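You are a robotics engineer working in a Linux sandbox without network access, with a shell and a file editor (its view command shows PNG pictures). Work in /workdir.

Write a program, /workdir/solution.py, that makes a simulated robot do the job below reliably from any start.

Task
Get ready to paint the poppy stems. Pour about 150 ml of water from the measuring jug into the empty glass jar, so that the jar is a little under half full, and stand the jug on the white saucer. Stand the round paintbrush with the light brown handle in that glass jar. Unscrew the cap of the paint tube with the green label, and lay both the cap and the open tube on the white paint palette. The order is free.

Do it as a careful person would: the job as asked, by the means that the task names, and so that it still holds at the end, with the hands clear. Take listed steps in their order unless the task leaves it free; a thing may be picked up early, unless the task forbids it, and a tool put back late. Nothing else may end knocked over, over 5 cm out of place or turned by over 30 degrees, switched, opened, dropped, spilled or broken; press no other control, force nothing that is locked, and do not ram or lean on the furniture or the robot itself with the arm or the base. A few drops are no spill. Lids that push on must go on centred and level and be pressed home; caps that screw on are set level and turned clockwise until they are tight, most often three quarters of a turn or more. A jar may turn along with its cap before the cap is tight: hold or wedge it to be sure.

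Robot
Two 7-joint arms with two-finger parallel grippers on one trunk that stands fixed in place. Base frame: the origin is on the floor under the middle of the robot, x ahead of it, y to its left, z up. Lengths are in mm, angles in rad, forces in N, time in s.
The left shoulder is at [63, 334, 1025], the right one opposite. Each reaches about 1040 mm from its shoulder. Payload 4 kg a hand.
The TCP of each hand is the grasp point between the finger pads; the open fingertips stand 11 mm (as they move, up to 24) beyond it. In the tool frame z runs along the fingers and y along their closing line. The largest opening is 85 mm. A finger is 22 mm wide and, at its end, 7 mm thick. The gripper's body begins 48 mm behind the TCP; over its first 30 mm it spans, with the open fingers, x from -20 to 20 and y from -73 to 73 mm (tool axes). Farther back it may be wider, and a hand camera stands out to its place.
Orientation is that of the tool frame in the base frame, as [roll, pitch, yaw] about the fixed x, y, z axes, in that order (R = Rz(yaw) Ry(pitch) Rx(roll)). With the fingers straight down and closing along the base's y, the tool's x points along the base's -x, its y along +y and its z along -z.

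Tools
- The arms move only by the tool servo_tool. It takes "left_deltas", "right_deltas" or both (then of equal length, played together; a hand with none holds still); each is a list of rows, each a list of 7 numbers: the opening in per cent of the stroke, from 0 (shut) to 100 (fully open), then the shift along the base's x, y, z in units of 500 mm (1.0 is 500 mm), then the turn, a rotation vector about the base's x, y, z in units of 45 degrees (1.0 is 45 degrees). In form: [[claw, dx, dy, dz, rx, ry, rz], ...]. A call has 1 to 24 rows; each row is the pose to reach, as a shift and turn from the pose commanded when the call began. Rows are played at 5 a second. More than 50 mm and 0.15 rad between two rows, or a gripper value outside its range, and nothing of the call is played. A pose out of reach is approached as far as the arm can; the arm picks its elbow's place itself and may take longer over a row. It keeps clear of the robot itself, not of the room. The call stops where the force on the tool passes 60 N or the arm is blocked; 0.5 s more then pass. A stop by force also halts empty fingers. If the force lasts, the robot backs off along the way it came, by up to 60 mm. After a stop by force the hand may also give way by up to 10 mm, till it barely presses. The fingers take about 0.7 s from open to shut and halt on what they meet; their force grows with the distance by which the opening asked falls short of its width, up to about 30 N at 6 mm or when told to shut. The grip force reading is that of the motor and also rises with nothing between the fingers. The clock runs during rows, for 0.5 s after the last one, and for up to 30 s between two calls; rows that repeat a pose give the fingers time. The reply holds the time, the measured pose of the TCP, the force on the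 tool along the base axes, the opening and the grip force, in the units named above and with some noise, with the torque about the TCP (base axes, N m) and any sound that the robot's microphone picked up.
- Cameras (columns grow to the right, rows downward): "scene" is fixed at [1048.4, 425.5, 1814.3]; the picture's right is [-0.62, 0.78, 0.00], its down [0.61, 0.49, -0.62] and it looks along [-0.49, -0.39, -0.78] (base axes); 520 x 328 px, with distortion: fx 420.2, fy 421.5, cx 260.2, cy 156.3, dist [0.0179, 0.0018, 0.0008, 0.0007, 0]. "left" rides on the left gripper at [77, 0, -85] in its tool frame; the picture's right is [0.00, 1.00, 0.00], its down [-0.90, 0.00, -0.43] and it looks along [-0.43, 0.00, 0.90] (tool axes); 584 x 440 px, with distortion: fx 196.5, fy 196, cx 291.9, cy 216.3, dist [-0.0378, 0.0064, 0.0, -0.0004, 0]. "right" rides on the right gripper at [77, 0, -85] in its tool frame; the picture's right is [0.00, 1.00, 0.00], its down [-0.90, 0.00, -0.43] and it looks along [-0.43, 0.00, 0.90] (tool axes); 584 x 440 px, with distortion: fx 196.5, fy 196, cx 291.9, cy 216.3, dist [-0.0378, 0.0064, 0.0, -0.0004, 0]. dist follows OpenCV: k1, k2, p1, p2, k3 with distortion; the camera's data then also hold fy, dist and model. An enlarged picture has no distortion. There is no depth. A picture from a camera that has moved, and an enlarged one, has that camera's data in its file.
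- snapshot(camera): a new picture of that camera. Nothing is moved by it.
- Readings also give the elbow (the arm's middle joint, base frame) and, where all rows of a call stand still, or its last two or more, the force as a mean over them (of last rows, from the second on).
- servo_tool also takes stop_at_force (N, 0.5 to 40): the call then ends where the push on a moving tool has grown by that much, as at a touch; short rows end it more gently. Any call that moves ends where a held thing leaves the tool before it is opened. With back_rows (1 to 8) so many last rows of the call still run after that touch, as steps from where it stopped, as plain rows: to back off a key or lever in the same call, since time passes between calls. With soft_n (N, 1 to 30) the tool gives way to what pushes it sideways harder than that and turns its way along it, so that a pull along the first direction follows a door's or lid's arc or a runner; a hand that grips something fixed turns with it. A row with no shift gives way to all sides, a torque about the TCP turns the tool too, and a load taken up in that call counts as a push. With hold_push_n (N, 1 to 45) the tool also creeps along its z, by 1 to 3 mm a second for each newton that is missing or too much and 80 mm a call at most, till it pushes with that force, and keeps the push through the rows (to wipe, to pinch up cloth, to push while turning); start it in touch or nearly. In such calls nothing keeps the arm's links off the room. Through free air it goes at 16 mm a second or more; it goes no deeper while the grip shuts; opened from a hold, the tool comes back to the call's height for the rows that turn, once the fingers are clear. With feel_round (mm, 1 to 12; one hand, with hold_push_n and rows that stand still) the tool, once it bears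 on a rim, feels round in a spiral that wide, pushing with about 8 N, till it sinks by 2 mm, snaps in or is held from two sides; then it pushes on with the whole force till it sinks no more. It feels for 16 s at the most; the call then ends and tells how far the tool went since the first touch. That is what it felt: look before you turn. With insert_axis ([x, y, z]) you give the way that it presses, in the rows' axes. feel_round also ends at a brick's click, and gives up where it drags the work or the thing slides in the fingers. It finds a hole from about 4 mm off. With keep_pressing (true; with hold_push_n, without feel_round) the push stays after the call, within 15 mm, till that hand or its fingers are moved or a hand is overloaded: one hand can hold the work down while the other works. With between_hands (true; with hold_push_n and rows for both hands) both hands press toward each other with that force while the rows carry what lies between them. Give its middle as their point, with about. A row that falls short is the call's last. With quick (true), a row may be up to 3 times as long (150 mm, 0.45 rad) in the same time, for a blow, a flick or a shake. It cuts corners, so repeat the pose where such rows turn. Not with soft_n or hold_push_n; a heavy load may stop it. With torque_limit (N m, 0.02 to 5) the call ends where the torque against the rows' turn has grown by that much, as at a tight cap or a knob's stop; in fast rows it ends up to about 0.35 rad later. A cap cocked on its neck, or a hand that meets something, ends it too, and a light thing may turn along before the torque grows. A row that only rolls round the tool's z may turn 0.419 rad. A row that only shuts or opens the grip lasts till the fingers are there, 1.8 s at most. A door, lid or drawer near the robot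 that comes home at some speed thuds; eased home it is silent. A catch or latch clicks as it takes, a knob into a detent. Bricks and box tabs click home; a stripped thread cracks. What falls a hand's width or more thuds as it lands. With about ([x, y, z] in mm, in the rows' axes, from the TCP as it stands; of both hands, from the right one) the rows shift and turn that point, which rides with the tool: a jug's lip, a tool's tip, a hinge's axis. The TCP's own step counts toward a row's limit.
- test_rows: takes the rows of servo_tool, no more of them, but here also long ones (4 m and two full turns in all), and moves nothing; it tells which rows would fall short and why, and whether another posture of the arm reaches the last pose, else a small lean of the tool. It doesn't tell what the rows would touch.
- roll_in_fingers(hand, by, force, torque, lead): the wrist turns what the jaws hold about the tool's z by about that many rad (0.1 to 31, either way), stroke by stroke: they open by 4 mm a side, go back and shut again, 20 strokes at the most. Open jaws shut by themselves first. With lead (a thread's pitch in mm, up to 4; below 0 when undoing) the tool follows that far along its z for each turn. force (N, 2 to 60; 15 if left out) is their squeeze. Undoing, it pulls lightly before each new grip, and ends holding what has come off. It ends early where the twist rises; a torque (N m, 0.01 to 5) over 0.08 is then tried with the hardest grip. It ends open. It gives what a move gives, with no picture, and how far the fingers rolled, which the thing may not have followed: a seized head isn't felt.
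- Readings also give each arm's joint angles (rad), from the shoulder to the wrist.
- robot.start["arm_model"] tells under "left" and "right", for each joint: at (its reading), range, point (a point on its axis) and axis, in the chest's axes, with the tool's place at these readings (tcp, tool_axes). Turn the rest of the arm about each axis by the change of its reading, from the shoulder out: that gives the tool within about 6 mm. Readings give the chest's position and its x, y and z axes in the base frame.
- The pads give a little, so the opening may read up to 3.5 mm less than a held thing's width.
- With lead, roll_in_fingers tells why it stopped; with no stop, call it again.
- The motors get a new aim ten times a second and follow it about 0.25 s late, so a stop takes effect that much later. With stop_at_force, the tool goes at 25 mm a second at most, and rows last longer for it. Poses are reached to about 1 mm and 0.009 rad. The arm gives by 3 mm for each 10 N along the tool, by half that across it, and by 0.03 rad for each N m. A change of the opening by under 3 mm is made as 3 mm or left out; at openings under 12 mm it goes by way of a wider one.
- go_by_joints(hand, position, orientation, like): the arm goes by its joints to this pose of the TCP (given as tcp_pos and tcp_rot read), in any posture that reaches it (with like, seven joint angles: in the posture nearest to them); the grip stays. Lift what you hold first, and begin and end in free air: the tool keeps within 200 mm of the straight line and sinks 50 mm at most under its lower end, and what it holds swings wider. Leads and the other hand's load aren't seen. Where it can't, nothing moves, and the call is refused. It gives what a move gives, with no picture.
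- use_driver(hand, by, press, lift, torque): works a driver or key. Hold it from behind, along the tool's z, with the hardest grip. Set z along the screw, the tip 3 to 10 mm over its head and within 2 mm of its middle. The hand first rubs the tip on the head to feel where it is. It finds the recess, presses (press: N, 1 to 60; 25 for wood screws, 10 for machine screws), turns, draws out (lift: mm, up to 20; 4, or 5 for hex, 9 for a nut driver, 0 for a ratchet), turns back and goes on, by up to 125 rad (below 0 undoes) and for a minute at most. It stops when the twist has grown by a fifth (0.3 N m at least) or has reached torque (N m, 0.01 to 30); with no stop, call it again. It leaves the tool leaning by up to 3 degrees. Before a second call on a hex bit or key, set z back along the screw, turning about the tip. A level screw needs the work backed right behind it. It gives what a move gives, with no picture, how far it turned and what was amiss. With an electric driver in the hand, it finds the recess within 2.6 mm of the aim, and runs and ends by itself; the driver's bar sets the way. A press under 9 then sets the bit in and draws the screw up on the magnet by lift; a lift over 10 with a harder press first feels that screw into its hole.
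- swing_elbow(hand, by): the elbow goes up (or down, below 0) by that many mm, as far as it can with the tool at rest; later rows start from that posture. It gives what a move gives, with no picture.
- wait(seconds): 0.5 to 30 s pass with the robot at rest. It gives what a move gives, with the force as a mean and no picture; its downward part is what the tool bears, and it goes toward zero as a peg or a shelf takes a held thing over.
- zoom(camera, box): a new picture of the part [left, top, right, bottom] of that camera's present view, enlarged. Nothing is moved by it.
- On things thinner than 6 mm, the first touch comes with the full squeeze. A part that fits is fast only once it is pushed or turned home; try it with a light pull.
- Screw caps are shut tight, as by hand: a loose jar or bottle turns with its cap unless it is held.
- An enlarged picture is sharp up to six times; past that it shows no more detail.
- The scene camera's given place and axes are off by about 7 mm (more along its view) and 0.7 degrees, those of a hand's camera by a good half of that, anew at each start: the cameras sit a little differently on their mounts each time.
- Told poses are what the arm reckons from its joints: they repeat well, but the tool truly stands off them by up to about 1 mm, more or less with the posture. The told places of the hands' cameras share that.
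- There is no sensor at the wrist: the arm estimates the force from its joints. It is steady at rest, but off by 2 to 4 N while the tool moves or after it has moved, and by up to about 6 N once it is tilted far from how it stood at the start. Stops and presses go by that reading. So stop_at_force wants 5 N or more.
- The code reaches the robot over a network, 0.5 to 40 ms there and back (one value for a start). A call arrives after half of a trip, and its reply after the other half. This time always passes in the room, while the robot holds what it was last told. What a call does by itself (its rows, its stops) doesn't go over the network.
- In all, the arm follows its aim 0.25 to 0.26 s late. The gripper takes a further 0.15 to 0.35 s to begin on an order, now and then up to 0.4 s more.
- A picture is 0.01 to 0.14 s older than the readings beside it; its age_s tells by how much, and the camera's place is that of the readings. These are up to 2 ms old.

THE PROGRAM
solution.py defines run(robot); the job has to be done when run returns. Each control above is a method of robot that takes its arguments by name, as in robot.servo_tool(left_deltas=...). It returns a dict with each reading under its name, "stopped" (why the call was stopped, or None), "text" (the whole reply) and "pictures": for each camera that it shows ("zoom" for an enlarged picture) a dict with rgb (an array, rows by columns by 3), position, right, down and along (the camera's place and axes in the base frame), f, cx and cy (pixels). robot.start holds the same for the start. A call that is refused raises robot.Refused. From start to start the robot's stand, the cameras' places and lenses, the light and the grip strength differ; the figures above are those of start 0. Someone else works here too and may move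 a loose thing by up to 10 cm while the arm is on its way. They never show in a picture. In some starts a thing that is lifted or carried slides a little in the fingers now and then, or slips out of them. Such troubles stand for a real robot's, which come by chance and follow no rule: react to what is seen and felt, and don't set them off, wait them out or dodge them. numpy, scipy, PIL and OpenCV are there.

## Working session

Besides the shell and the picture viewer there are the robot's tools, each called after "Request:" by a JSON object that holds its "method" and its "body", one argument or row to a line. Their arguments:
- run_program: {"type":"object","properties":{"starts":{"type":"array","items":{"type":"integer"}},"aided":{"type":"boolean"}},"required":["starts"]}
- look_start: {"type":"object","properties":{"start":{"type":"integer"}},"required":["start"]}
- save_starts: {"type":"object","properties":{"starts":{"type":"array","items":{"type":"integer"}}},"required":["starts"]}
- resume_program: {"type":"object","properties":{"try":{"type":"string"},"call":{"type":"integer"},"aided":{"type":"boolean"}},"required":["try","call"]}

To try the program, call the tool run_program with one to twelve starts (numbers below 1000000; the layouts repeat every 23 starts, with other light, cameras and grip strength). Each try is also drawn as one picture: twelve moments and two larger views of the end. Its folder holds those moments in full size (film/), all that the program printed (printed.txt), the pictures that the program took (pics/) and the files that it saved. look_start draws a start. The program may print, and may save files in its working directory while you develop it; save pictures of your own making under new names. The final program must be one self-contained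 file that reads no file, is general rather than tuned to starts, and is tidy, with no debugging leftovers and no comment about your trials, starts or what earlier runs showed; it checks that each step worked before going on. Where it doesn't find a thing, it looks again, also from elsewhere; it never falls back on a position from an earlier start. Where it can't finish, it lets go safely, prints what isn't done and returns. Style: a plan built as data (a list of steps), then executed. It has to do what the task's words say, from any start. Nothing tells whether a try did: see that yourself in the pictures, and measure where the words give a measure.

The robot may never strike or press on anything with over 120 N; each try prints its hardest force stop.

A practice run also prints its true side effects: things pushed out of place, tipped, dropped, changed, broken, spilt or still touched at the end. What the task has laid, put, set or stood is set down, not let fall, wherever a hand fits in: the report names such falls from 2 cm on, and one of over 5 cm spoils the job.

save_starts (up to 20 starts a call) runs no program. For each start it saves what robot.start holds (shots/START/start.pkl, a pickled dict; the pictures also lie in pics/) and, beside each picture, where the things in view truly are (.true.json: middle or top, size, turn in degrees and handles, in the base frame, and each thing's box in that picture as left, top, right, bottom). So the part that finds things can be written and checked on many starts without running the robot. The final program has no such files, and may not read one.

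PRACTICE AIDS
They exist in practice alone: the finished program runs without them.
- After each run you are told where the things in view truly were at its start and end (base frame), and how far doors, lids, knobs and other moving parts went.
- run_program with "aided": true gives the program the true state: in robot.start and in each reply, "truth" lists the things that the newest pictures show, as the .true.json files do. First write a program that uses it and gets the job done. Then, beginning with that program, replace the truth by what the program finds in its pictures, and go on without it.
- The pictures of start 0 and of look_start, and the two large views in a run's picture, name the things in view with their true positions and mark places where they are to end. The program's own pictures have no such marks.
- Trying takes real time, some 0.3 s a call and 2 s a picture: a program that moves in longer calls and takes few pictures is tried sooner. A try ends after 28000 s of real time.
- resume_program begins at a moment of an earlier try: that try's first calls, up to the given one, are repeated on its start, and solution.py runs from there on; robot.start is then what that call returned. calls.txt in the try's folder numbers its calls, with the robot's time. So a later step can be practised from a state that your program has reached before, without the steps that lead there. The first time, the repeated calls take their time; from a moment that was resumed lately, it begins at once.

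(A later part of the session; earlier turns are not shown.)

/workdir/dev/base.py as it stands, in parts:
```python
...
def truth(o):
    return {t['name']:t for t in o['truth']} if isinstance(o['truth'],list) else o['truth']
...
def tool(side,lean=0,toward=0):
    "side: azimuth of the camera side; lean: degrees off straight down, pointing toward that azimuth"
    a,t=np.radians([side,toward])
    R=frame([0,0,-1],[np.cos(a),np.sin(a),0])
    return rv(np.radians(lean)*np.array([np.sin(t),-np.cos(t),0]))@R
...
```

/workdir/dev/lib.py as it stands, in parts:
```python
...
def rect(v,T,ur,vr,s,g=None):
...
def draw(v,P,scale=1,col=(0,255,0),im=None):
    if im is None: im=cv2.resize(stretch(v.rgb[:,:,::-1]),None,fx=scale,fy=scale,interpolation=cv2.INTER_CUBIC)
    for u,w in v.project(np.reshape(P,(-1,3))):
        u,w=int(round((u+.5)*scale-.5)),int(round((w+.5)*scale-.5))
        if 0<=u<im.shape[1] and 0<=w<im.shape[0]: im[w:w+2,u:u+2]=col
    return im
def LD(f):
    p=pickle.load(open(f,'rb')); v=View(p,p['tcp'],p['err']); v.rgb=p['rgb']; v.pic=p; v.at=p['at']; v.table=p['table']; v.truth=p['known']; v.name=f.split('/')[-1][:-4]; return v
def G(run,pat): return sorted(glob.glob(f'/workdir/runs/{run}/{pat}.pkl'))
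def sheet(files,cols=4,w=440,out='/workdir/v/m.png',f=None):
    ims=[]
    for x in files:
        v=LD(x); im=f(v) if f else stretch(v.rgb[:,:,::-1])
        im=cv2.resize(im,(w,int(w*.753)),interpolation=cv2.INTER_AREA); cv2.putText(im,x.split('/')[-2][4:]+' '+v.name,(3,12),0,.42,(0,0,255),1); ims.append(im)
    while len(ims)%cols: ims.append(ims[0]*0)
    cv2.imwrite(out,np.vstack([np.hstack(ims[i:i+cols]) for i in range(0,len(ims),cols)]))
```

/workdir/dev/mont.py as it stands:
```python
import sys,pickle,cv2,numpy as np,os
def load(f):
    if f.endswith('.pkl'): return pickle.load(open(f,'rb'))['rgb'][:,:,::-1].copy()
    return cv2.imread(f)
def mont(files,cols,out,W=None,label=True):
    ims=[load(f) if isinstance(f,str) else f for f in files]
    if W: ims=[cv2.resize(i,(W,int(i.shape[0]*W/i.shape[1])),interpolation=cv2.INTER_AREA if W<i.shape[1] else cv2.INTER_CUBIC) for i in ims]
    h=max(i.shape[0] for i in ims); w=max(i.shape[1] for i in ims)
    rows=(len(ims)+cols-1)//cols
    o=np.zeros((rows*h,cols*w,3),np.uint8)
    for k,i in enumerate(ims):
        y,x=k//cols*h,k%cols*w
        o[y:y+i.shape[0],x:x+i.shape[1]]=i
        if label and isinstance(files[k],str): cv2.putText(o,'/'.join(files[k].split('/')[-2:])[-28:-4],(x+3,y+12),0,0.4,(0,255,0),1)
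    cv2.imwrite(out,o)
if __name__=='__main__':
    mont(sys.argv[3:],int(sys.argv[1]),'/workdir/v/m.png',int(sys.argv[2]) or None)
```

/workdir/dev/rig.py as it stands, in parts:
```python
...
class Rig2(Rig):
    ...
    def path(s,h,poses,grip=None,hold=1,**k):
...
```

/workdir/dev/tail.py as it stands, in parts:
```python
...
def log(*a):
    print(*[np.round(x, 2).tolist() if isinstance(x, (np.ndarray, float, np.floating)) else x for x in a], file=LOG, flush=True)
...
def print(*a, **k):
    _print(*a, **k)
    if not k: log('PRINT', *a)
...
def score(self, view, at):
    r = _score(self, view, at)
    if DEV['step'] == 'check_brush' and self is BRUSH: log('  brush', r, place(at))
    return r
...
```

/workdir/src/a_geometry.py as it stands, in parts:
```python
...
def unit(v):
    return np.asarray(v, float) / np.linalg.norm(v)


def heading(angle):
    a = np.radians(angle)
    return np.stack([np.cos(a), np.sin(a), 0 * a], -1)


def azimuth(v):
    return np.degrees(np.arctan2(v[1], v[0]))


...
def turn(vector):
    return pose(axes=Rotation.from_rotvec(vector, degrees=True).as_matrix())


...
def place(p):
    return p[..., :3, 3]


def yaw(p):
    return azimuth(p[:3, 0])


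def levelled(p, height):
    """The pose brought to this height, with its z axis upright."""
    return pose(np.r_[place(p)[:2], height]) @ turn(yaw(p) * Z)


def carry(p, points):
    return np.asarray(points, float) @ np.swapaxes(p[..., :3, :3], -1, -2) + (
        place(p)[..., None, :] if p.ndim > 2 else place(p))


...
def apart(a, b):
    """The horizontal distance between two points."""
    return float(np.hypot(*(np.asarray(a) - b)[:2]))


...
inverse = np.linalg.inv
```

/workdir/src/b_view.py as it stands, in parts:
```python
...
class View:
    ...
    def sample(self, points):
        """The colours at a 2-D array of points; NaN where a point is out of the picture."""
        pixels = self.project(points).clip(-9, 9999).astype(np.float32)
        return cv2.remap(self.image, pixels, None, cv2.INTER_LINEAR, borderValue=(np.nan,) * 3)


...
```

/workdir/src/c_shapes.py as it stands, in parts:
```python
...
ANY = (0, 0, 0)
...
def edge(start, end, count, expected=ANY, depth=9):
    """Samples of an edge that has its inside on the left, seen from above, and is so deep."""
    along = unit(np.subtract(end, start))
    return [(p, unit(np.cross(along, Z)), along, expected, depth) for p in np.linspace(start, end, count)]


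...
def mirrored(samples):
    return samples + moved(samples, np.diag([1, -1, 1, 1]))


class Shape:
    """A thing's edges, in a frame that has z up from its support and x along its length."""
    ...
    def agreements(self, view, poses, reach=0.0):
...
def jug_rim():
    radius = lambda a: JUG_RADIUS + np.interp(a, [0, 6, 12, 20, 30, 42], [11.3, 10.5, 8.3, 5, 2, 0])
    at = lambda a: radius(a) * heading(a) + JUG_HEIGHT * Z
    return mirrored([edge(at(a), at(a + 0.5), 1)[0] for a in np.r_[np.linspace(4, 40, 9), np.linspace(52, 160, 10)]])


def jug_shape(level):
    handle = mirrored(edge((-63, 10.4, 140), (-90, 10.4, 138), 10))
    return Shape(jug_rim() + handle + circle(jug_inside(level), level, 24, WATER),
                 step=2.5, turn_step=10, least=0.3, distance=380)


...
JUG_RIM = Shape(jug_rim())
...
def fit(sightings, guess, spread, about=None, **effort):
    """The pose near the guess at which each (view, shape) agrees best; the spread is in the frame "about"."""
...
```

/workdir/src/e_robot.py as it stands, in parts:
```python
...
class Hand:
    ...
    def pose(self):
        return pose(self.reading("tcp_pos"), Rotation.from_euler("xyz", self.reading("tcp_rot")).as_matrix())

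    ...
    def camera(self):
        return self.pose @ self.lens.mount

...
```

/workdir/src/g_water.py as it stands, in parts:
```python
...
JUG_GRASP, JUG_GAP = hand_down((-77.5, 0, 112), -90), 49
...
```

```bash
cd /workdir && grep -B3 -A4 "left the" runs/037_start30/log.txt | grep -v STAT | sed 's/\.0\b//g' | cut -c1-160; grep -B2 -A2 "left the" runs/037_start3/log.txt | grep -v STAT | cut -c1-160; grep -c . runs/037_start30/log.txt;  grep -h inhand runs/037_start3/log.txt | sed 's/\.0\b//g' | cut -c1-90 | head -60
```

```text
  inhand 82.9 g jug [-0, -62, 56] z 857 -90 1 gap 48.8 37.8
  inhand 87.2 g jug [1, -49, 80] z 877 -90 13 gap 51.6 37.4
  inhand 91.6 g jug [1, -103, 142] z 822 -90 0 gap 4.4 1.7
  stop 91.6 in row 20 (right hand): the held thing left the tool [529.7, -343.7, 995.1]
  grip right 0 49.6 36.9
  inhand 103 g jug [0, -61, 40] z 858 -90 1 gap 49.2 36
  inhand 106.4 g jug [0, -60, 49] z 893 -89 4 gap 48.8 34.9
  stop 119.9 in row 9 (right hand): the force on the tool changed [529.8, -407.4, 874.6]
MOVED 121.8 measuring jug [530, -347, 826] -90 -> [530, -350, 822] -89 0 tcp [443, 434, 1100] [530, -407, 875]
  grip right 0 49.2 37.7
  inhand 133.1 g jug [0, -32, 128] z 822 -92 0 gap 38.8 0
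  stop 133.1 in row 5 (right hand): the held thing left the tool; [529.5, -407.4, 950.2]
  grip right 0 48.8 37.3
  inhand 143 g jug [0, -62, 55] z 858 -92 0 gap 48.8 37.9
  grip right 0 49.6 37.1
  inhand 170 g jug [0, -62, 41] z 857 -90 1 gap 49.2 36.4
--
  grip right 0.0 49.3 21.8
  inhand 455.7 g jug [-1.0, -59.0, 84.0] z 823.0 -88.0 1 gap 34.3 21.6
  stop 455.7 in row 6 (right hand): the held thing left the tool; [580.2, -361.0, 907.7]
  grip right 0.0 49.0 22.1
  inhand 465.2 g jug [-1.0, -61.0, 56.0] z 857.0 -87.0 1 gap 48.3 21.4
--
72
  inhand 30.1 g jug [-1, -61, 43] z 855 -90 2 gap 49 20.3
  inhand 38.3 g jug [0, -59, 55] z 906 -87 52 gap 48.3 19.8
  inhand 55.8 g jug [-1, -61, 50] z 855 -87 2 gap 49 21
  inhand 83.3 g jug [-0, -61, 56] z 858 -89 1 gap 48.3 20.6
  inhand 109.5 g jug [-1, -61, 42] z 856 -89 2 gap 49 20.8
  inhand 111.2 g jug [1, -60, 50] z 849 -68 4 gap 49 20.1
  inhand 143.5 g jug [-1, -60, 54] z 911 -87 51 gap 48.3 20
  inhand 161.5 g jug [-1, -61, 57] z 857 -87 2 gap 48.3 21.3
  inhand 188 g jug [-1, -61, 43] z 856 -88 1 gap 49 20.9
  inhand 214.8 g jug [-0, -61, 50] z 856 -88 2 gap 49 21
  inhand 241.8 g jug [-1, -62, 56] z 857 -88 1 gap 49 21
  inhand 243.5 g jug [-1, -59, 62] z 851 -70 4 gap 48.3 21.1
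  inhand 249.8 g jug [1, -59, 65] z 910 -85 52 gap 47.9 20
  inhand 267.9 g jug [-1, -60, 42] z 856 -85 2 gap 49 20.6
  inhand 295.1 g jug [-1, -60, 50] z 856 -88 2 gap 49 21.2
  inhand 308.2 g jug [-1, -59, 55] z 895 -90 5 gap 49 20.8
  inhand 321.7 g jug [-0, -62, 56] z 857 -89 1 gap 49 21.6
  inhand 336.5 g jug [-0, -59, 64] z 849 -88 4 gap 48.3 21.1
  inhand 347.9 g jug [-0, -61, 42] z 856 -86 1 gap 49 20.8
  inhand 375.4 g jug [-1, -61, 49] z 856 -88 2 gap 49 20.7
  inhand 402.2 g jug [-1, -61, 56] z 857 -88 1 gap 48.3 21
  inhand 410.4 g jug [-1, -59, 61] z 912 -87 51 gap 48.3 20.7
  inhand 428.5 g jug [-1, -60, 43] z 856 -88 2 gap 49 21
  inhand 455.7 g jug [-1, -59, 84] z 823 -88 1 gap 34.3 21.6
  inhand 465.2 g jug [-1, -61, 56] z 857 -87 1 gap 48.3 21.4
```

```bash
cd /workdir && cat > dev/fj.py <<'E'
exec(open('/workdir/dev/lib.py').read())
def truejug(v):
    t=v.truth['measuring jug']
    return pose(t['centre'])@turn([0,0,t['yaw']+180])@turn([0,t['tilt'],0])@pose([15.5,0,-72.3])
def held(pat):
    out=[]
    for f in G(pat,'*_r'):
        v=LD(f); p,h,g=v.pic['hands']['right']
        if h is not None and g>45 and v.focal<260 and 'jug' in v.name and v.truth['measuring jug']['tilt']<15: v.f=f; out.append(v)
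    return out
E
cat > dev/t8.py <<'E'
exec(open('/workdir/dev/fj.py').read())
vs=held('036_*'); print(len(vs))
for v in vs: print(v.f[14:],place(inverse(truejug(v))@v.tool).round(),v.truth['measuring jug']['tilt'], round(v.focal))
pick=[v for v in vs if 'start24' in v.f]
sheet([pick[i].f for i in (0,4,5,6,8,9)],cols=3,w=584,f=lambda v:draw(v,carry(truejug(v),JUG_RIM.points)))
E
python3 dev/t8.py
```

```text
44
036_start24/014_take_jug_r.pkl [-77.  -0. 113.] 2 186
036_start24/017_bring_jug_to_jar_r.pkl [-79.   1. 110.] 2 186
036_start24/022_take_jug_r.pkl [-77.   1. 114.] 1 186
036_start24/025_bring_jug_to_jar_r.pkl [-79.   3. 112.] 2 187
036_start24/030_take_jug_r.pkl [-79.   0. 138.] 4 186
036_start24/034_take_jug_r.pkl [-77.   2. 112.] 2 186
036_start24/037_bring_jug_to_jar_r.pkl [-79.   3. 138.] 3 191
036_start24/042_take_jug_r.pkl [-77.   1. 113.] 2 186
036_start24/043_stand_jug_r.pkl [-77.   1. 113.] 2 186
036_start24/044_stand_jug_r.pkl [-79.   9. 116.] 4 191
036_start3/014_take_jug_r.pkl [-78.  -3. 114.] 2 186
036_start3/017_bring_jug_to_jar_r.pkl [-80.  -1. 111.] 2 186
036_start3/022_take_jug_r.pkl [-78.  -2. 114.] 2 186
036_start3/025_bring_jug_to_jar_r.pkl [-78.   0. 113.] 3 190
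036_start3/030_take_jug_r.pkl [-79.  -1. 139.] 5 186
036_start3/046_take_jug_r.pkl [-79.   0. 114.] 2 186
036_start3/047_stand_jug_r.pkl [-79.   0. 114.] 2 186
036_start3/048_stand_jug_r.pkl [-79.   2. 113.] 1 186
036_start3/054_take_jug_r.pkl [-78.   2. 114.] 2 186
036_start3/055_stand_jug_r.pkl [-78.   2. 114.] 2 186
036_start3/056_stand_jug_r.pkl [-79.   4. 112.] 1 186
036_start30/014_take_jug_r.pkl [-79.   1. 130.] 3 186
036_start30/017_bring_jug_to_jar_r.pkl [-80.  -1. 128.] 1 208
036_start30/022_take_jug_r.pkl [-77.   1. 113.] 2 186
036_start30/027_take_jug_r.pkl [-78.   1. 114.] 1 186
036_start30/030_bring_jug_to_jar_r.pkl [-79.   1. 111.] 3 193
036_start31/014_take_jug_r.pkl [-78.  -2. 114.] 2 186
036_start31/017_bring_jug_to_jar_r.pkl [-80.   0. 111.] 3 189
036_start31/022_take_jug_r.pkl [-78.   0. 114.] 2 186
036_start31/025_bring_jug_to_jar_r.pkl [-78.   1. 113.] 2 188
036_start31/030_take_jug_r.pkl [-77.   0. 115.] 1 186
036_start31/033_bring_jug_to_jar_r.pkl [-80.   6. 113.] 5 192
036_start31/038_take_jug_r.pkl [-78.  -1. 114.] 2 186
036_start31/041_bring_jug_to_jar_r.pkl [-80.   2. 111.] 4 192
036_start31/046_take_jug_r.pkl [-77.  -1. 115.] 1 186
036_start31/047_stand_jug_r.pkl [-77.  -1. 115.] 1 197
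036_start31/048_stand_jug_r.pkl [-80.   3. 128.] 7 189
036_start31/052_take_jug_r.pkl [-78.  -2. 114.] 2 186
036_start31/053_stand_jug_r.pkl [-78.  -2. 114.] 2 187
036_start31/054_stand_jug_r.pkl [-80.   2. 110.] 4 187
036_start31/060_take_jug_r.pkl [-77.  -2. 115.] 1 186
036_start31/061_stand_jug_r.pkl [-77.  -2. 115.] 1 193
036_start31/062_stand_jug_r.pkl [-81.   3. 109.] 5 193
036_start31/068_take_jug_r.pkl [-80.   0. 139.] 5 186
```

View /workdir/v/m.png

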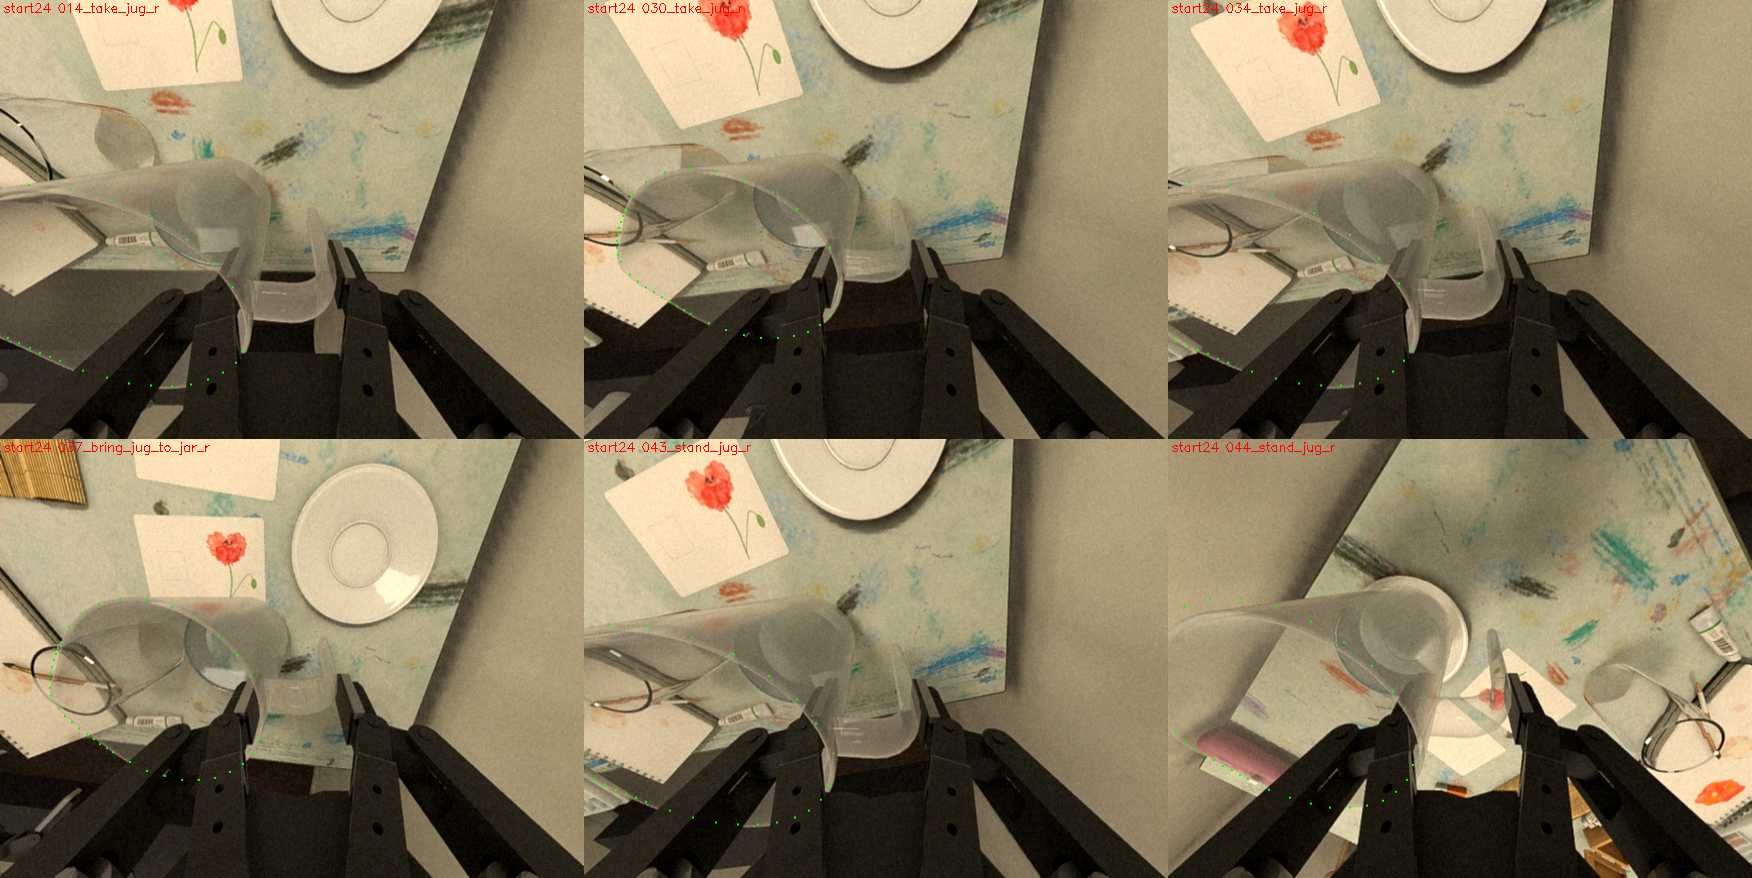

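```bash
cd /workdir && cat >> dev/fj.py <<'E'
def parts(camera, rb=49.6, rt=58.5, zb=1):
    facing = azimuth(camera); d = np.hypot(*camera[:2]); 
    side = np.degrees(np.arccos(min(1,(rb + (rt-rb)/145*camera[2]) / d)))
    wall = lambda a, z: (rb + (rt-rb)/145*z) * heading(a) + z * Z
    walls = [(wall(a, z), heading(a), unit(wall(a,145)-wall(a,0)), ANY, 9) for a in (facing - side, facing + side) for z in np.linspace(10, 125, 8)]
    base = [(wall(a, zb), heading(a), heading(a+90), ANY, 9) for a in np.linspace(facing - side, facing + side, 8)]
    return walls, base
E
cat > dev/t8.py <<'E'
exec(open('/workdir/dev/fj.py').read())
vs=[v for v in held('036_*') if 'take_jug' in v.name]
def f(v):
    J=truejug(v); w,b=parts(carry(inverse(J),place(v.camera))); h=mirrored(edge((-63, 10.4, 140), (-90, 10.4, 138), 6))
    return draw(v,carry(J,Shape(w+b+h+jug_rim()).points),scale=1.5)
sheet([vs[i].f for i in (0,2,5,10)],cols=2,w=876,f=f)
E
python3 dev/t8.py
```

```text
(no output)
```

View /workdir/v/m.png

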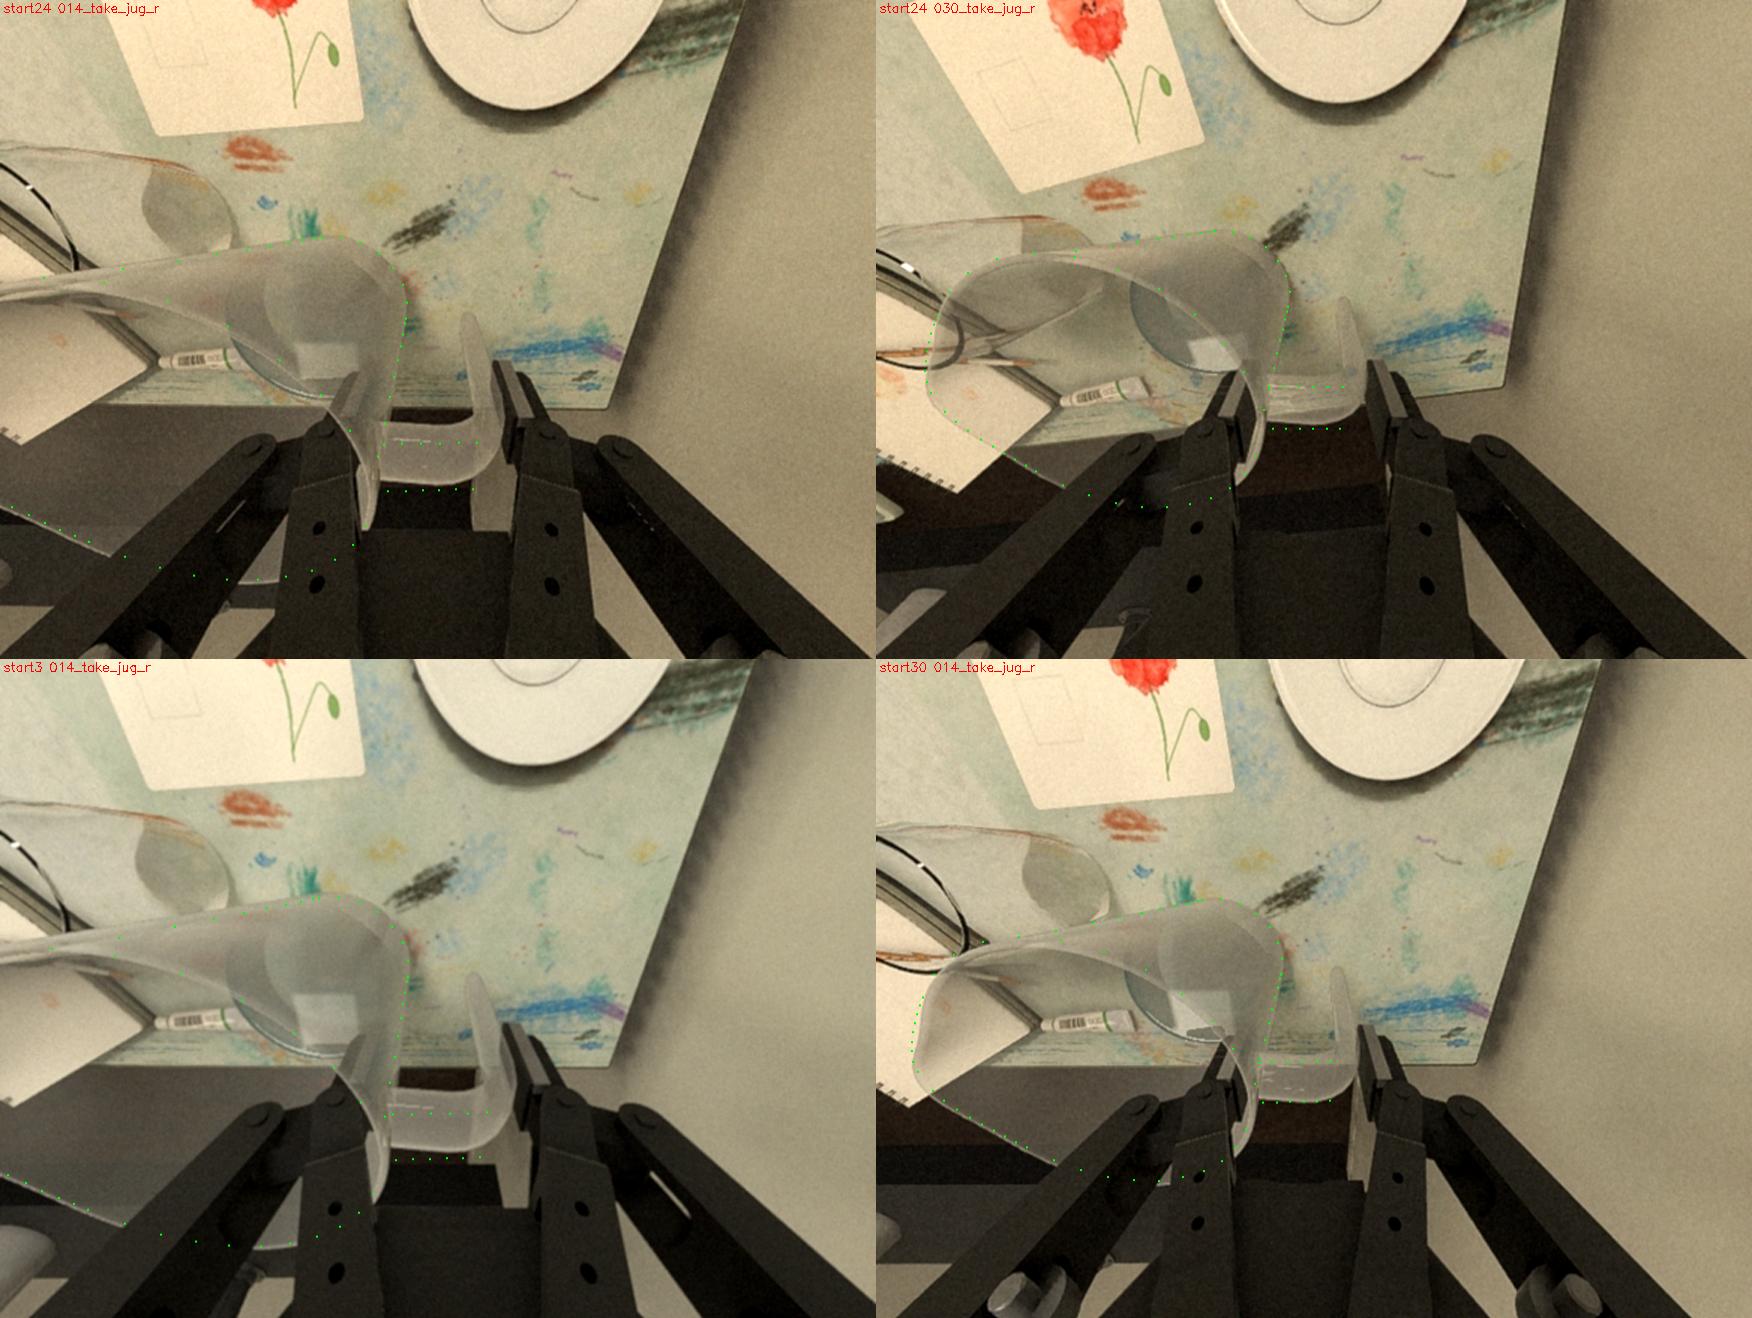

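```bash
cd /workdir && cat > dev/t8.py <<'E'
exec(open('/workdir/dev/fj.py').read())
from multiprocessing import Pool
vs=held('036_*')
def shape(cam,near=57):
    w,b=parts(cam); s=np.sign(cam[1])
    h=edge((-65, -s*10, 138), (-86, -s*10, 137), 5)+edge((-65, s*10.4, 128), (-84, s*10.4, 128), 5)
    rim=[e for e in jug_rim()]
    return Shape(b+w+h+rim[::1])
def one(a):
    i,spread,slides=a; v=vs[i]; H=v.tool@inverse(JUG_GRASP); S=shape(carry(inverse(H),place(v.camera)))
    c=[]
    for s in slides:
        g=v.tool@pose(s*Z)@turn([0,0,0])@inverse(JUG_GRASP); S=shape(carry(inverse(g),place(v.camera)))
        p=fit([(v,S)],g,spread,v.tool@pose(12*Z)); c.append((S.score(v,p),p))
    c.sort(key=lambda x:-x[0]); sc,p=c[0]; J=truejug(v); mid=(-15.5,0,72.3)
    e=(carry(p,mid)-carry(J,mid))@v.tool[:3,:3]
    far=[x[0] for x in c if abs(x[1][2,3]-p[2,3])>7]
    return np.r_[sc,max(far+[0]),e,place(inverse(p)@v.tool)[2],place(inverse(J)@v.tool)[2],np.degrees(np.arccos(p[2,2])),v.truth['measuring jug']['tilt']]
for spread in [(3.5,1.2,3.5,1.5,3.5,1.5),(1.5,1,4,1.5,1.5,1)]:
    with Pool(8) as P: r=np.array(P.map(one,[(i,spread,(0,12,24,36)) for i in range(len(vs))]))
    print(spread,'score',r[:,0].min(),np.median(r[:,0]),'other',r[:,1].max(),'err mean',r[:,2:5].mean(0),'sd',r[:,2:5].std(0),'max',abs(r[:,2:5]).max(0),'tilt',(r[:,7]-r[:,8]).mean(),(r[:,7]-r[:,8]).std())
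for v,x in zip(vs,r): print(v.f[18:42],x.round(2))
E
nproc; python3 dev/t8.py
```

```text
2
(3.5, 1.2, 3.5, 1.5, 3.5, 1.5) score 0.32661014795303345 0.37522460520267487 other 0.3638353943824768 err mean [-1.66  0.96 -0.51] sd [3.37 1.3  2.03] max [12.8   3.79  7.19] tilt 0.07432027936121247 1.0456514576427154
(1.5, 1, 4, 1.5, 1.5, 1) score 0.32334932684898376 0.37443211674690247 other 0.3509446382522583 err mean [-0.39  1.04 -0.8 ] sd [1.9  1.17 1.71] max [5.02 2.87 5.27] tilt 0.04715876903832967 0.9116834774961168
start24/014_take_jug_r.p [  0.38   0.31   0.52   1.01  -1.05 111.83 112.66   1.83   2.  ]
start24/017_bring_jug_to [  0.35   0.29   0.75   0.83  -0.89 111.9  109.69   2.17   2.  ]
start24/022_take_jug_r.p [  0.41   0.31   0.52  -1.25  -0.26 112.53 114.03   2.11   1.  ]
start24/025_bring_jug_to [  0.35   0.34   0.62   0.35  -1.35 113.17 111.7    2.85   2.  ]
start24/030_take_jug_r.p [  0.41   0.27  -0.8    1.73  -0.29 139.47 138.1    2.83   4.  ]
start24/034_take_jug_r.p [  0.32   0.26   0.6   -0.65  -0.99 110.63 112.36   3.74   2.  ]
start24/037_bring_jug_to [  0.38   0.3   -1.22   1.12   1.82 141.36 137.94   2.2    3.  ]
start24/042_take_jug_r.p [  0.34   0.28  -4.58   0.21   0.46 112.52 113.36   5.1    2.  ]
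start24/043_stand_jug_r. [  0.35   0.29  -5.02   1.44   1.98 116.07 113.36   1.88   2.  ]
start24/044_stand_jug_r. [  0.37   0.35  -1.63   2.09   0.03 118.14 116.16   4.31   4.  ]
start3/014_take_jug_r.pk [  0.4    0.31   3.21   2.16  -2.02 111.15 113.54   2.44   2.  ]
start3/017_bring_jug_to_ [  0.36   0.29   2.76   2.63  -3.09 110.82 111.06   2.35   2.  ]
start3/022_take_jug_r.pk [  0.39   0.32   1.59   2.1   -1.68 112.6  113.66   1.55   2.  ]
start3/025_bring_jug_to_ [  0.39   0.29   1.19   0.91  -1.85 113.34 113.47   2.59   3.  ]
start3/030_take_jug_r.pk [  0.39   0.34   0.72   1.76  -0.93 139.8  139.14   3.82   5.  ]
start3/046_take_jug_r.pk [  0.35   0.33  -0.39   2.86  -1.14 113.17 113.82   1.7    2.  ]
start3/047_stand_jug_r.p [  0.36   0.31  -0.89   2.87  -0.94 113.18 113.82   1.81   2.  ]
start3/048_stand_jug_r.p [  0.35   0.34  -1.2   -0.77  -2.36 111.74 113.2    0.18   1.  ]
start3/054_take_jug_r.pk [  0.36   0.32  -0.42   1.66  -1.31 112.93 114.03   1.86   2.  ]
start3/055_stand_jug_r.p [  0.35   0.34  -0.16   1.68  -1.75 112.29 114.03   2.07   2.  ]
start3/056_stand_jug_r.p [  0.36   0.33  -1.7   -0.32   0.25 113.95 112.4    1.1    1.  ]
start30/014_take_jug_r.p [  0.48   0.27  -1.72   2.64  -2.24 128.38 129.87   2.47   3.  ]
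start30/017_bring_jug_to [  0.48   0.    -2.98   1.35  -0.46 129.45 127.58   1.19   1.  ]
start30/022_take_jug_r.p [  0.41   0.33  -3.48   1.28   0.76 115.04 112.97   0.83   2.  ]
start30/027_take_jug_r.p [  0.36   0.28  -0.88   1.88  -0.05 113.79 113.72   1.05   1.  ]
start30/030_bring_jug_to [  0.37   0.31  -0.02   1.95  -0.37 113.66 110.71   4.     3.  ]
start31/014_take_jug_r.p [  0.42   0.33   0.38   2.09  -1.35 113.23 114.26   1.78   2.  ]
start31/017_bring_jug_to [  0.38   0.33  -4.23   1.27  -0.14 114.57 111.16   1.42   3.  ]
start31/022_take_jug_r.p [  0.4    0.31   1.1    0.06  -1.17 112.92 114.34   2.24   2.  ]
start31/025_bring_jug_to [  0.36   0.32   0.66   0.67  -1.17 113.04 112.84   2.24   2.  ]
start31/030_take_jug_r.p [  0.39   0.29   0.07  -0.14  -1.48 111.89 114.54   2.07   1.  ]
start31/033_bring_jug_to [  0.41   0.28  -3.48   0.76  -0.75 116.52 113.32   4.85   5.  ]
start31/038_take_jug_r.p [  0.36   0.28  -0.38  -0.09  -0.04 114.34 114.36   1.99   2.  ]
start31/041_bring_jug_to [  0.37   0.32  -3.26   0.72  -0.67 114.45 111.09   2.95   4.  ]
start31/046_take_jug_r.p [  0.35   0.32   0.69  -2.43   5.27 119.25 114.94   2.54   1.  ]
start31/047_stand_jug_r. [  0.36   0.3    0.7   -1.52   4.82 118.33 114.94   3.3    1.  ]
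start31/048_stand_jug_r. [  0.4    0.24  -1.17   0.43  -1.51 127.92 127.99   6.86   7.  ]
start31/052_take_jug_r.p [  0.37   0.31   2.58   1.3   -3.07 111.57 114.06   1.5    2.  ]
start31/053_stand_jug_r. [  0.37   0.3    1.92   1.23  -3.09 111.46 114.06   1.68   2.  ]
start31/054_stand_jug_r. [  0.38   0.34   0.26   1.28  -1.91 112.39 109.77   4.27   4.  ]
start31/060_take_jug_r.p [  0.4    0.28   1.31   1.71  -2.68 112.97 114.83   0.26   1.  ]
start31/061_stand_jug_r. [  0.38   0.27   1.28   1.9   -2.75 112.83 114.83   0.33   1.  ]
start31/062_stand_jug_r. [  0.37   0.33  -0.09   1.1   -2.1  112.65 109.01   4.53   5.  ]
start31/068_take_jug_r.p [  0.42   0.31  -1.02   2.08  -1.77 137.19 139.04   5.23   5.  ]
```

```bash
cd /workdir && cat > dev/t8.py <<'E'
exec(open('/workdir/dev/fj.py').read())
fs=G('036_start3','034*')+G('036_start3','039*')+G('036_start30','033*')+G('036_start30','036*')+G('036_start30','046*')+G('036_start24','051*')+G('035_start30','032*')+G('035_start3','012*')
ims=[]
for f in fs:
    v=LD(f); J=truejug(v); ims.append(cv2.resize(rect(v,J@pose(140*Z),(-125,85),(-80,80),2.1),(440,336)))
cv2.imwrite('v/m.png',np.vstack([np.hstack(ims[:4]),np.hstack(ims[4:])]))
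E
python3 dev/t8.py
```

```text
(no output)
```

View /workdir/v/m.png

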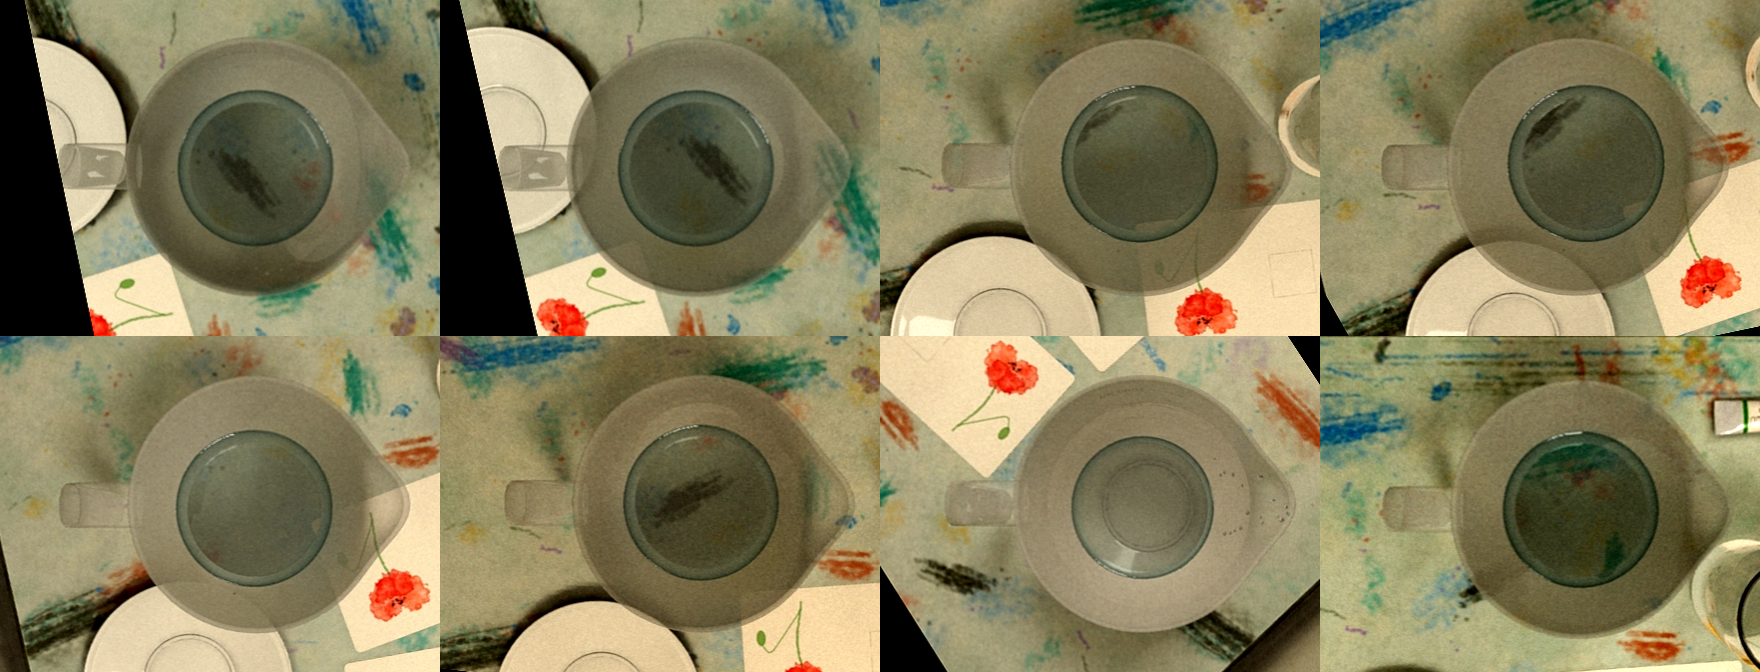

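```bash
cd /workdir && cat > dev/t8.py <<'E'
exec(open('/workdir/dev/fj.py').read())
vs=[]
for f in G('03[3-6]_*','*_take_jug_r')+G('03[3-6]_*','*_check_jug_r'):
    v=LD(f); t=v.truth['measuring jug']; J=truejug(v)
    if t['tilt']==0 and apart(place(J),place(v.camera))<30 and v.camera[2,3]>1115 and v.focal>330: v.f=f; v.J=J; vs.append(v)
print(len(vs))
rim=jug_rim(); spout=rim[:9]+rim[19:28]
H0=mirrored(edge((-63, 10.4, 140), (-90, 10.4, 138), 10))
END=mirrored(edge((-94.5,7,134),(-94.5,2,134),3))
GREY=(0,0.05,-0.08)
Hg=mirrored(edge((-63, 10.4, 140), (-90, 10.4, 138), 10,GREY))
V={'all':jug_shape(46),'h+s':Shape(H0+spout),'h':Shape(H0),'s':Shape(spout),'h+e+s':Shape(H0+END+spout),'hg+h+e+s':Shape(Hg+H0+END+spout+spout)}
res={k:[] for k in V}
for v in vs:
    g=levelled(v.J,v.J[2,3]+1.5)@turn([0,0,30]); S=jug_shape(46); g=fit([(v,S)],g,S.spread(3),rounds=10,tries=150); g=pose(place(g))@turn(yaw(v.J)*Z)
    A=np.arange(-180,180,1.5); tried=g@turn(A[:,None]*Z)
    for k,S in V.items():
        for reach in (1.5,):
            s=S.agreements(v,tried,reach).mean(1); near=abs(A)<=4.5
            res[k].append((s[near].max(),s[abs(A)>9].max(),A[s.argmax()],apart(place(g),place(v.J))))
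for k,r in res.items():
    r=np.array(r); m=r[:,0]-r[:,1]; print(k,'true',np.percentile(r[:,0],[0,10,50]),'false',np.percentile(r[:,1],[50,90,100]),'margin',np.sort(m)[:5],'wrong',(abs(r[:,2])>4).sum(),'pos',r[:,3].max())
E
python3 dev/t8.py
```

```text
67
all true [0.27 0.41 0.46] false [0.42 0.45 0.48] margin [-0.03 -0.02 -0.01 -0.01 -0.  ] wrong 6 pos 4.15305298784445
h+s true [0.15 0.23 0.3 ] false [0.22 0.29 0.36] margin [-0.15 -0.07 -0.05 -0.05 -0.04] wrong 9 pos 4.15305298784445
h true [0.09 0.28 0.34] false [0.26 0.42 0.57] margin [-0.3  -0.28 -0.2  -0.19 -0.13] wrong 13 pos 4.15305298784445
s true [0.09 0.24 0.35] false [0.3  0.36 0.42] margin [-0.21 -0.21 -0.2  -0.19 -0.13] wrong 36 pos 4.15305298784445
h+e+s true [0.17 0.23 0.3 ] false [0.2  0.24 0.3 ] margin [-0.1  -0.03 -0.02 -0.01 -0.01] wrong 6 pos 4.15305298784445
hg+h+e+s true [0.07 0.16 0.22] false [0.11 0.14 0.17] margin [-0.02 -0.   -0.    0.01  0.01] wrong 4 pos 4.15305298784445
```

```bash
cd /workdir && cat > dev/t8.py <<'E'
exec(open('/workdir/dev/fj.py').read())
import os
if os.path.exists('/tmp/vs.pkl'): L=pickle.load(open('/tmp/vs.pkl','rb'))
else:
  L=[]
  for f in G('03[3-6]_*','*_take_jug_r')+G('03[3-6]_*','*_check_jug_r'):
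    v=LD(f); t=v.truth['measuring jug']; J=truejug(v)
    if t['tilt']==0 and apart(place(J),place(v.camera))<30 and v.camera[2,3]>1115 and v.focal>330:
        g=levelled(J,J[2,3]+1.5)@turn([0,0,30]); S=jug_shape(46); g=fit([(v,S)],g,S.spread(3),rounds=10,tries=150); L.append((f,pose(place(g))@turn(yaw(J)*Z)))
  pickle.dump(L,open('/tmp/vs.pkl','wb'))
vs=[(LD(f),g,f) for f,g in L]
rim=jug_rim(); spout=rim[:9]+rim[19:28]
H0=mirrored(edge((-63, 10.4, 140), (-90, 10.4, 138), 10)); END=mirrored(edge((-94.5,7,134),(-94.5,2,134),3))
A=np.arange(-180,180,1.5)
def test(S,reach,w,eps,name):
    r=[]
    for v,g,f in vs:
        tried=g@turn(A[:,None]*Z)
        P=np.nanmedian(v.sample(carry(g,56*heading(np.arange(0,360,5))+145*Z)[None])[0],0)
        a,b=(np.linalg.norm((v.sample(carry(tried,S.points+k*reach*S.outward))-P)*w,axis=-1) for k in(-1,1))
        s=np.nan_to_num((b-a)/(a+b+eps)).mean(1)
        r.append((s[abs(A)<=4.5].max(),s[abs(A)>12].max(),A[s.argmax()]))
    r=np.array(r); m=r[:,0]-r[:,1]; print(name,reach,w,eps,'true',np.percentile(r[:,0],[0,10,50]),'false',np.percentile(r[:,1],[50,90,100]),'margin',np.sort(m)[:4],'sd',r[abs(r[:,2])<9,2].std().round(2),abs(r[:,2]).max())
for name,S in (('h',Shape(H0+END)),('h+s',Shape(H0+END+spout))):
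  for reach in (2,3.5):
    for w in ((1,2,2),(.3,2,2),(0,2,2)):
        test(S,reach,np.array(w),0.04,name)
E
python3 dev/t8.py
```

```text
h 2 [1 2 2] 0.04 true [0.06 0.16 0.22] false [0.19 0.22 0.37] margin [-0.15 -0.12 -0.11 -0.08] sd 0.81 178.5
h 2 [0.3 2.  2. ] 0.04 true [0.04 0.15 0.25] false [0.19 0.25 0.32] margin [-0.18 -0.18 -0.15 -0.09] sd 0.65 145.5
h 2 [0 2 2] 0.04 true [0.02 0.09 0.29] false [0.21 0.27 0.31] margin [-0.25 -0.21 -0.21 -0.18] sd 0.51 171.0
h 3.5 [1 2 2] 0.04 true [0.07 0.16 0.23] false [0.25 0.29 0.41] margin [-0.21 -0.19 -0.16 -0.11] sd 1.07 180.0
h 3.5 [0.3 2.  2. ] 0.04 true [0.05 0.15 0.27] false [0.21 0.28 0.35] margin [-0.17 -0.15 -0.15 -0.14] sd 0.72 180.0
h 3.5 [0 2 2] 0.04 true [0.03 0.09 0.33] false [0.24 0.31 0.34] margin [-0.26 -0.24 -0.24 -0.22] sd 0.89 172.5
h+s 2 [1 2 2] 0.04 true [0.15 0.2  0.25] false [0.16 0.19 0.29] margin [-0.08 -0.03 -0.02 -0.01] sd 0.92 145.5
h+s 2 [0.3 2.  2. ] 0.04 true [0.13 0.19 0.25] false [0.16 0.2  0.26] margin [-0.06 -0.03 -0.01  0.01] sd 0.75 78.0
h+s 2 [0 2 2] 0.04 true [0.12 0.16 0.25] false [0.17 0.23 0.24] margin [-0.1  -0.04 -0.04 -0.04] sd 0.66 132.0
h+s 3.5 [1 2 2] 0.04 true [0.2  0.24 0.31] false [0.24 0.27 0.37] margin [-0.07 -0.04 -0.04 -0.03] sd 0.95 144.0
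h+s 3.5 [0.3 2.  2. ] 0.04 true [0.17 0.22 0.3 ] false [0.21 0.26 0.3 ] margin [-0.07 -0.04 -0.02 -0.01] sd 0.97 133.5
h+s 3.5 [0 2 2] 0.04 true [0.11 0.18 0.26] false [0.23 0.27 0.31] margin [-0.13 -0.13 -0.11 -0.09] sd 0.87 172.5
```

```bash
cd /workdir && python3 - <<'E'
s=open('dev/t8.py').read(); s=s[:s.index('def test')]
s+='''
def test(S,reach,w,name,comb):
    r=[]
    for v,g,f in vs:
        tried=g@turn(A[:,None]*Z)
        a,b=(v.sample(carry(tried,S.points+k*reach*S.outward)) for k in(-1,1))
        d=np.nan_to_num((a-b)*w).reshape(len(A),4,-1,3)
        s=comb(d)
        r.append((s[abs(A)<=4.5].max(),s[abs(A)>12].max(),A[s.argmax()]))
    r=np.array(r); m=r[:,0]/r[:,1]; print(name,reach,w,'true',np.percentile(r[:,0],[0,10,50]),'false',np.percentile(r[:,1],[50,90,100]),'ratio',np.sort(m)[:5],np.median(m).round(2),'sd',r[abs(r[:,2])<9,2].std().round(2),abs(r[:,2]).max())
N=lambda x:np.linalg.norm(x,axis=-1)
H=mirrored(edge((-63, 10.4, 140), (-90, 10.4, 138), 9))
S=Shape(H+spout)
combs={'geo':lambda d:np.exp(np.log(N(d.mean(2))+.005).mean(1)),
'geomed':lambda d:np.exp(np.log(N(np.median(d,2))+.005).mean(1)),
'min':lambda d:N(np.median(d,2)).min(1),
'coh':lambda d:(N(d.mean(2))/(N(d).mean(2)+.02)).mean(1),
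'cohu':lambda d:N((d/(N(d)[...,None]+.03)).mean(2)).mean(1),
'cohall':lambda d:N((d/(N(d)[...,None]+.03)).mean((1,2))),
'cohpair':lambda d:N((d/(N(d)[...,None]+.03)).reshape(len(d),2,-1,3).mean(2)).mean(1),
'cohpairmin':lambda d:N((d/(N(d)[...,None]+.03)).reshape(len(d),2,-1,3).mean(2)).min(1),
}
for k,c in combs.items():
  for reach in (1.3,2.2):
    test(S,reach,np.array((1,2,2)),k,c)
'''
open('dev/t8.py','w').write(s)
E
python3 dev/t8.py
```

```text
geo 1.3 [1 2 2] true [0.04 0.06 0.07] false [0.1  0.14 0.22] ratio [0.39 0.44 0.46 0.47 0.47] 0.72 sd 0.99 174.0
geo 2.2 [1 2 2] true [0.06 0.08 0.1 ] false [0.14 0.2  0.33] ratio [0.39 0.42 0.42 0.45 0.48] 0.72 sd 0.8 166.5
geomed 1.3 [1 2 2] true [0.03 0.05 0.07] false [0.07 0.09 0.13] ratio [0.36 0.49 0.54 0.57 0.6 ] 0.97 sd 0.78 163.5
geomed 2.2 [1 2 2] true [0.03 0.07 0.1 ] false [0.09 0.15 0.24] ratio [0.27 0.34 0.57 0.59 0.62] 1.02 sd 0.79 163.5
min 1.3 [1 2 2] true [0.   0.03 0.04] false [0.03 0.04 0.05] ratio [0.   0.58 0.59 0.73 0.78] 1.35 sd 0.71 163.5
min 2.2 [1 2 2] true [0.   0.04 0.06] false [0.05 0.06 0.08] ratio [0.   0.52 0.58 0.59 0.61] 1.2 sd 1.0 162.0
coh 1.3 [1 2 2] true [0.45 0.52 0.61] false [0.66 0.7  0.82] ratio [0.67 0.7  0.72 0.72 0.73] 0.94 sd 0.91 166.5
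coh 2.2 [1 2 2] true [0.52 0.61 0.71] false [0.72 0.78 0.85] ratio [0.72 0.77 0.78 0.8  0.8 ] 1.0 sd 1.23 169.5
cohu 1.3 [1 2 2] true [0.38 0.42 0.5 ] false [0.43 0.5  0.57] ratio [0.81 0.83 0.85 0.87 0.88] 1.13 sd 0.85 163.5
cohu 2.2 [1 2 2] true [0.43 0.52 0.63] false [0.5  0.57 0.65] ratio [0.84 0.9  0.9  0.91 0.92] 1.21 sd 1.16 114.0
cohall 1.3 [1 2 2] true [0.19 0.27 0.37] false [0.32 0.37 0.39] ratio [0.53 0.64 0.65 0.66 0.7 ] 1.15 sd 0.36 153.0
cohall 2.2 [1 2 2] true [0.21 0.33 0.45] false [0.38 0.44 0.46] ratio [0.48 0.68 0.69 0.75 0.75] 1.23 sd 0.47 150.0
cohpair 1.3 [1 2 2] true [0.29 0.36 0.44] false [0.38 0.42 0.53] ratio [0.69 0.79 0.8  0.8  0.8 ] 1.12 sd 0.63 163.5
cohpair 2.2 [1 2 2] true [0.29 0.45 0.53] false [0.45 0.49 0.62] ratio [0.59 0.77 0.84 0.85 0.88] 1.18 sd 0.69 154.5
cohpairmin 1.3 [1 2 2] true [0.18 0.28 0.38] false [0.33 0.36 0.43] ratio [0.51 0.62 0.66 0.67 0.77] 1.15 sd 1.15 174.0
cohpairmin 2.2 [1 2 2] true [0.19 0.38 0.44] false [0.39 0.45 0.5 ] ratio [0.42 0.65 0.69 0.78 0.79] 1.14 sd 1.07 154.5
```

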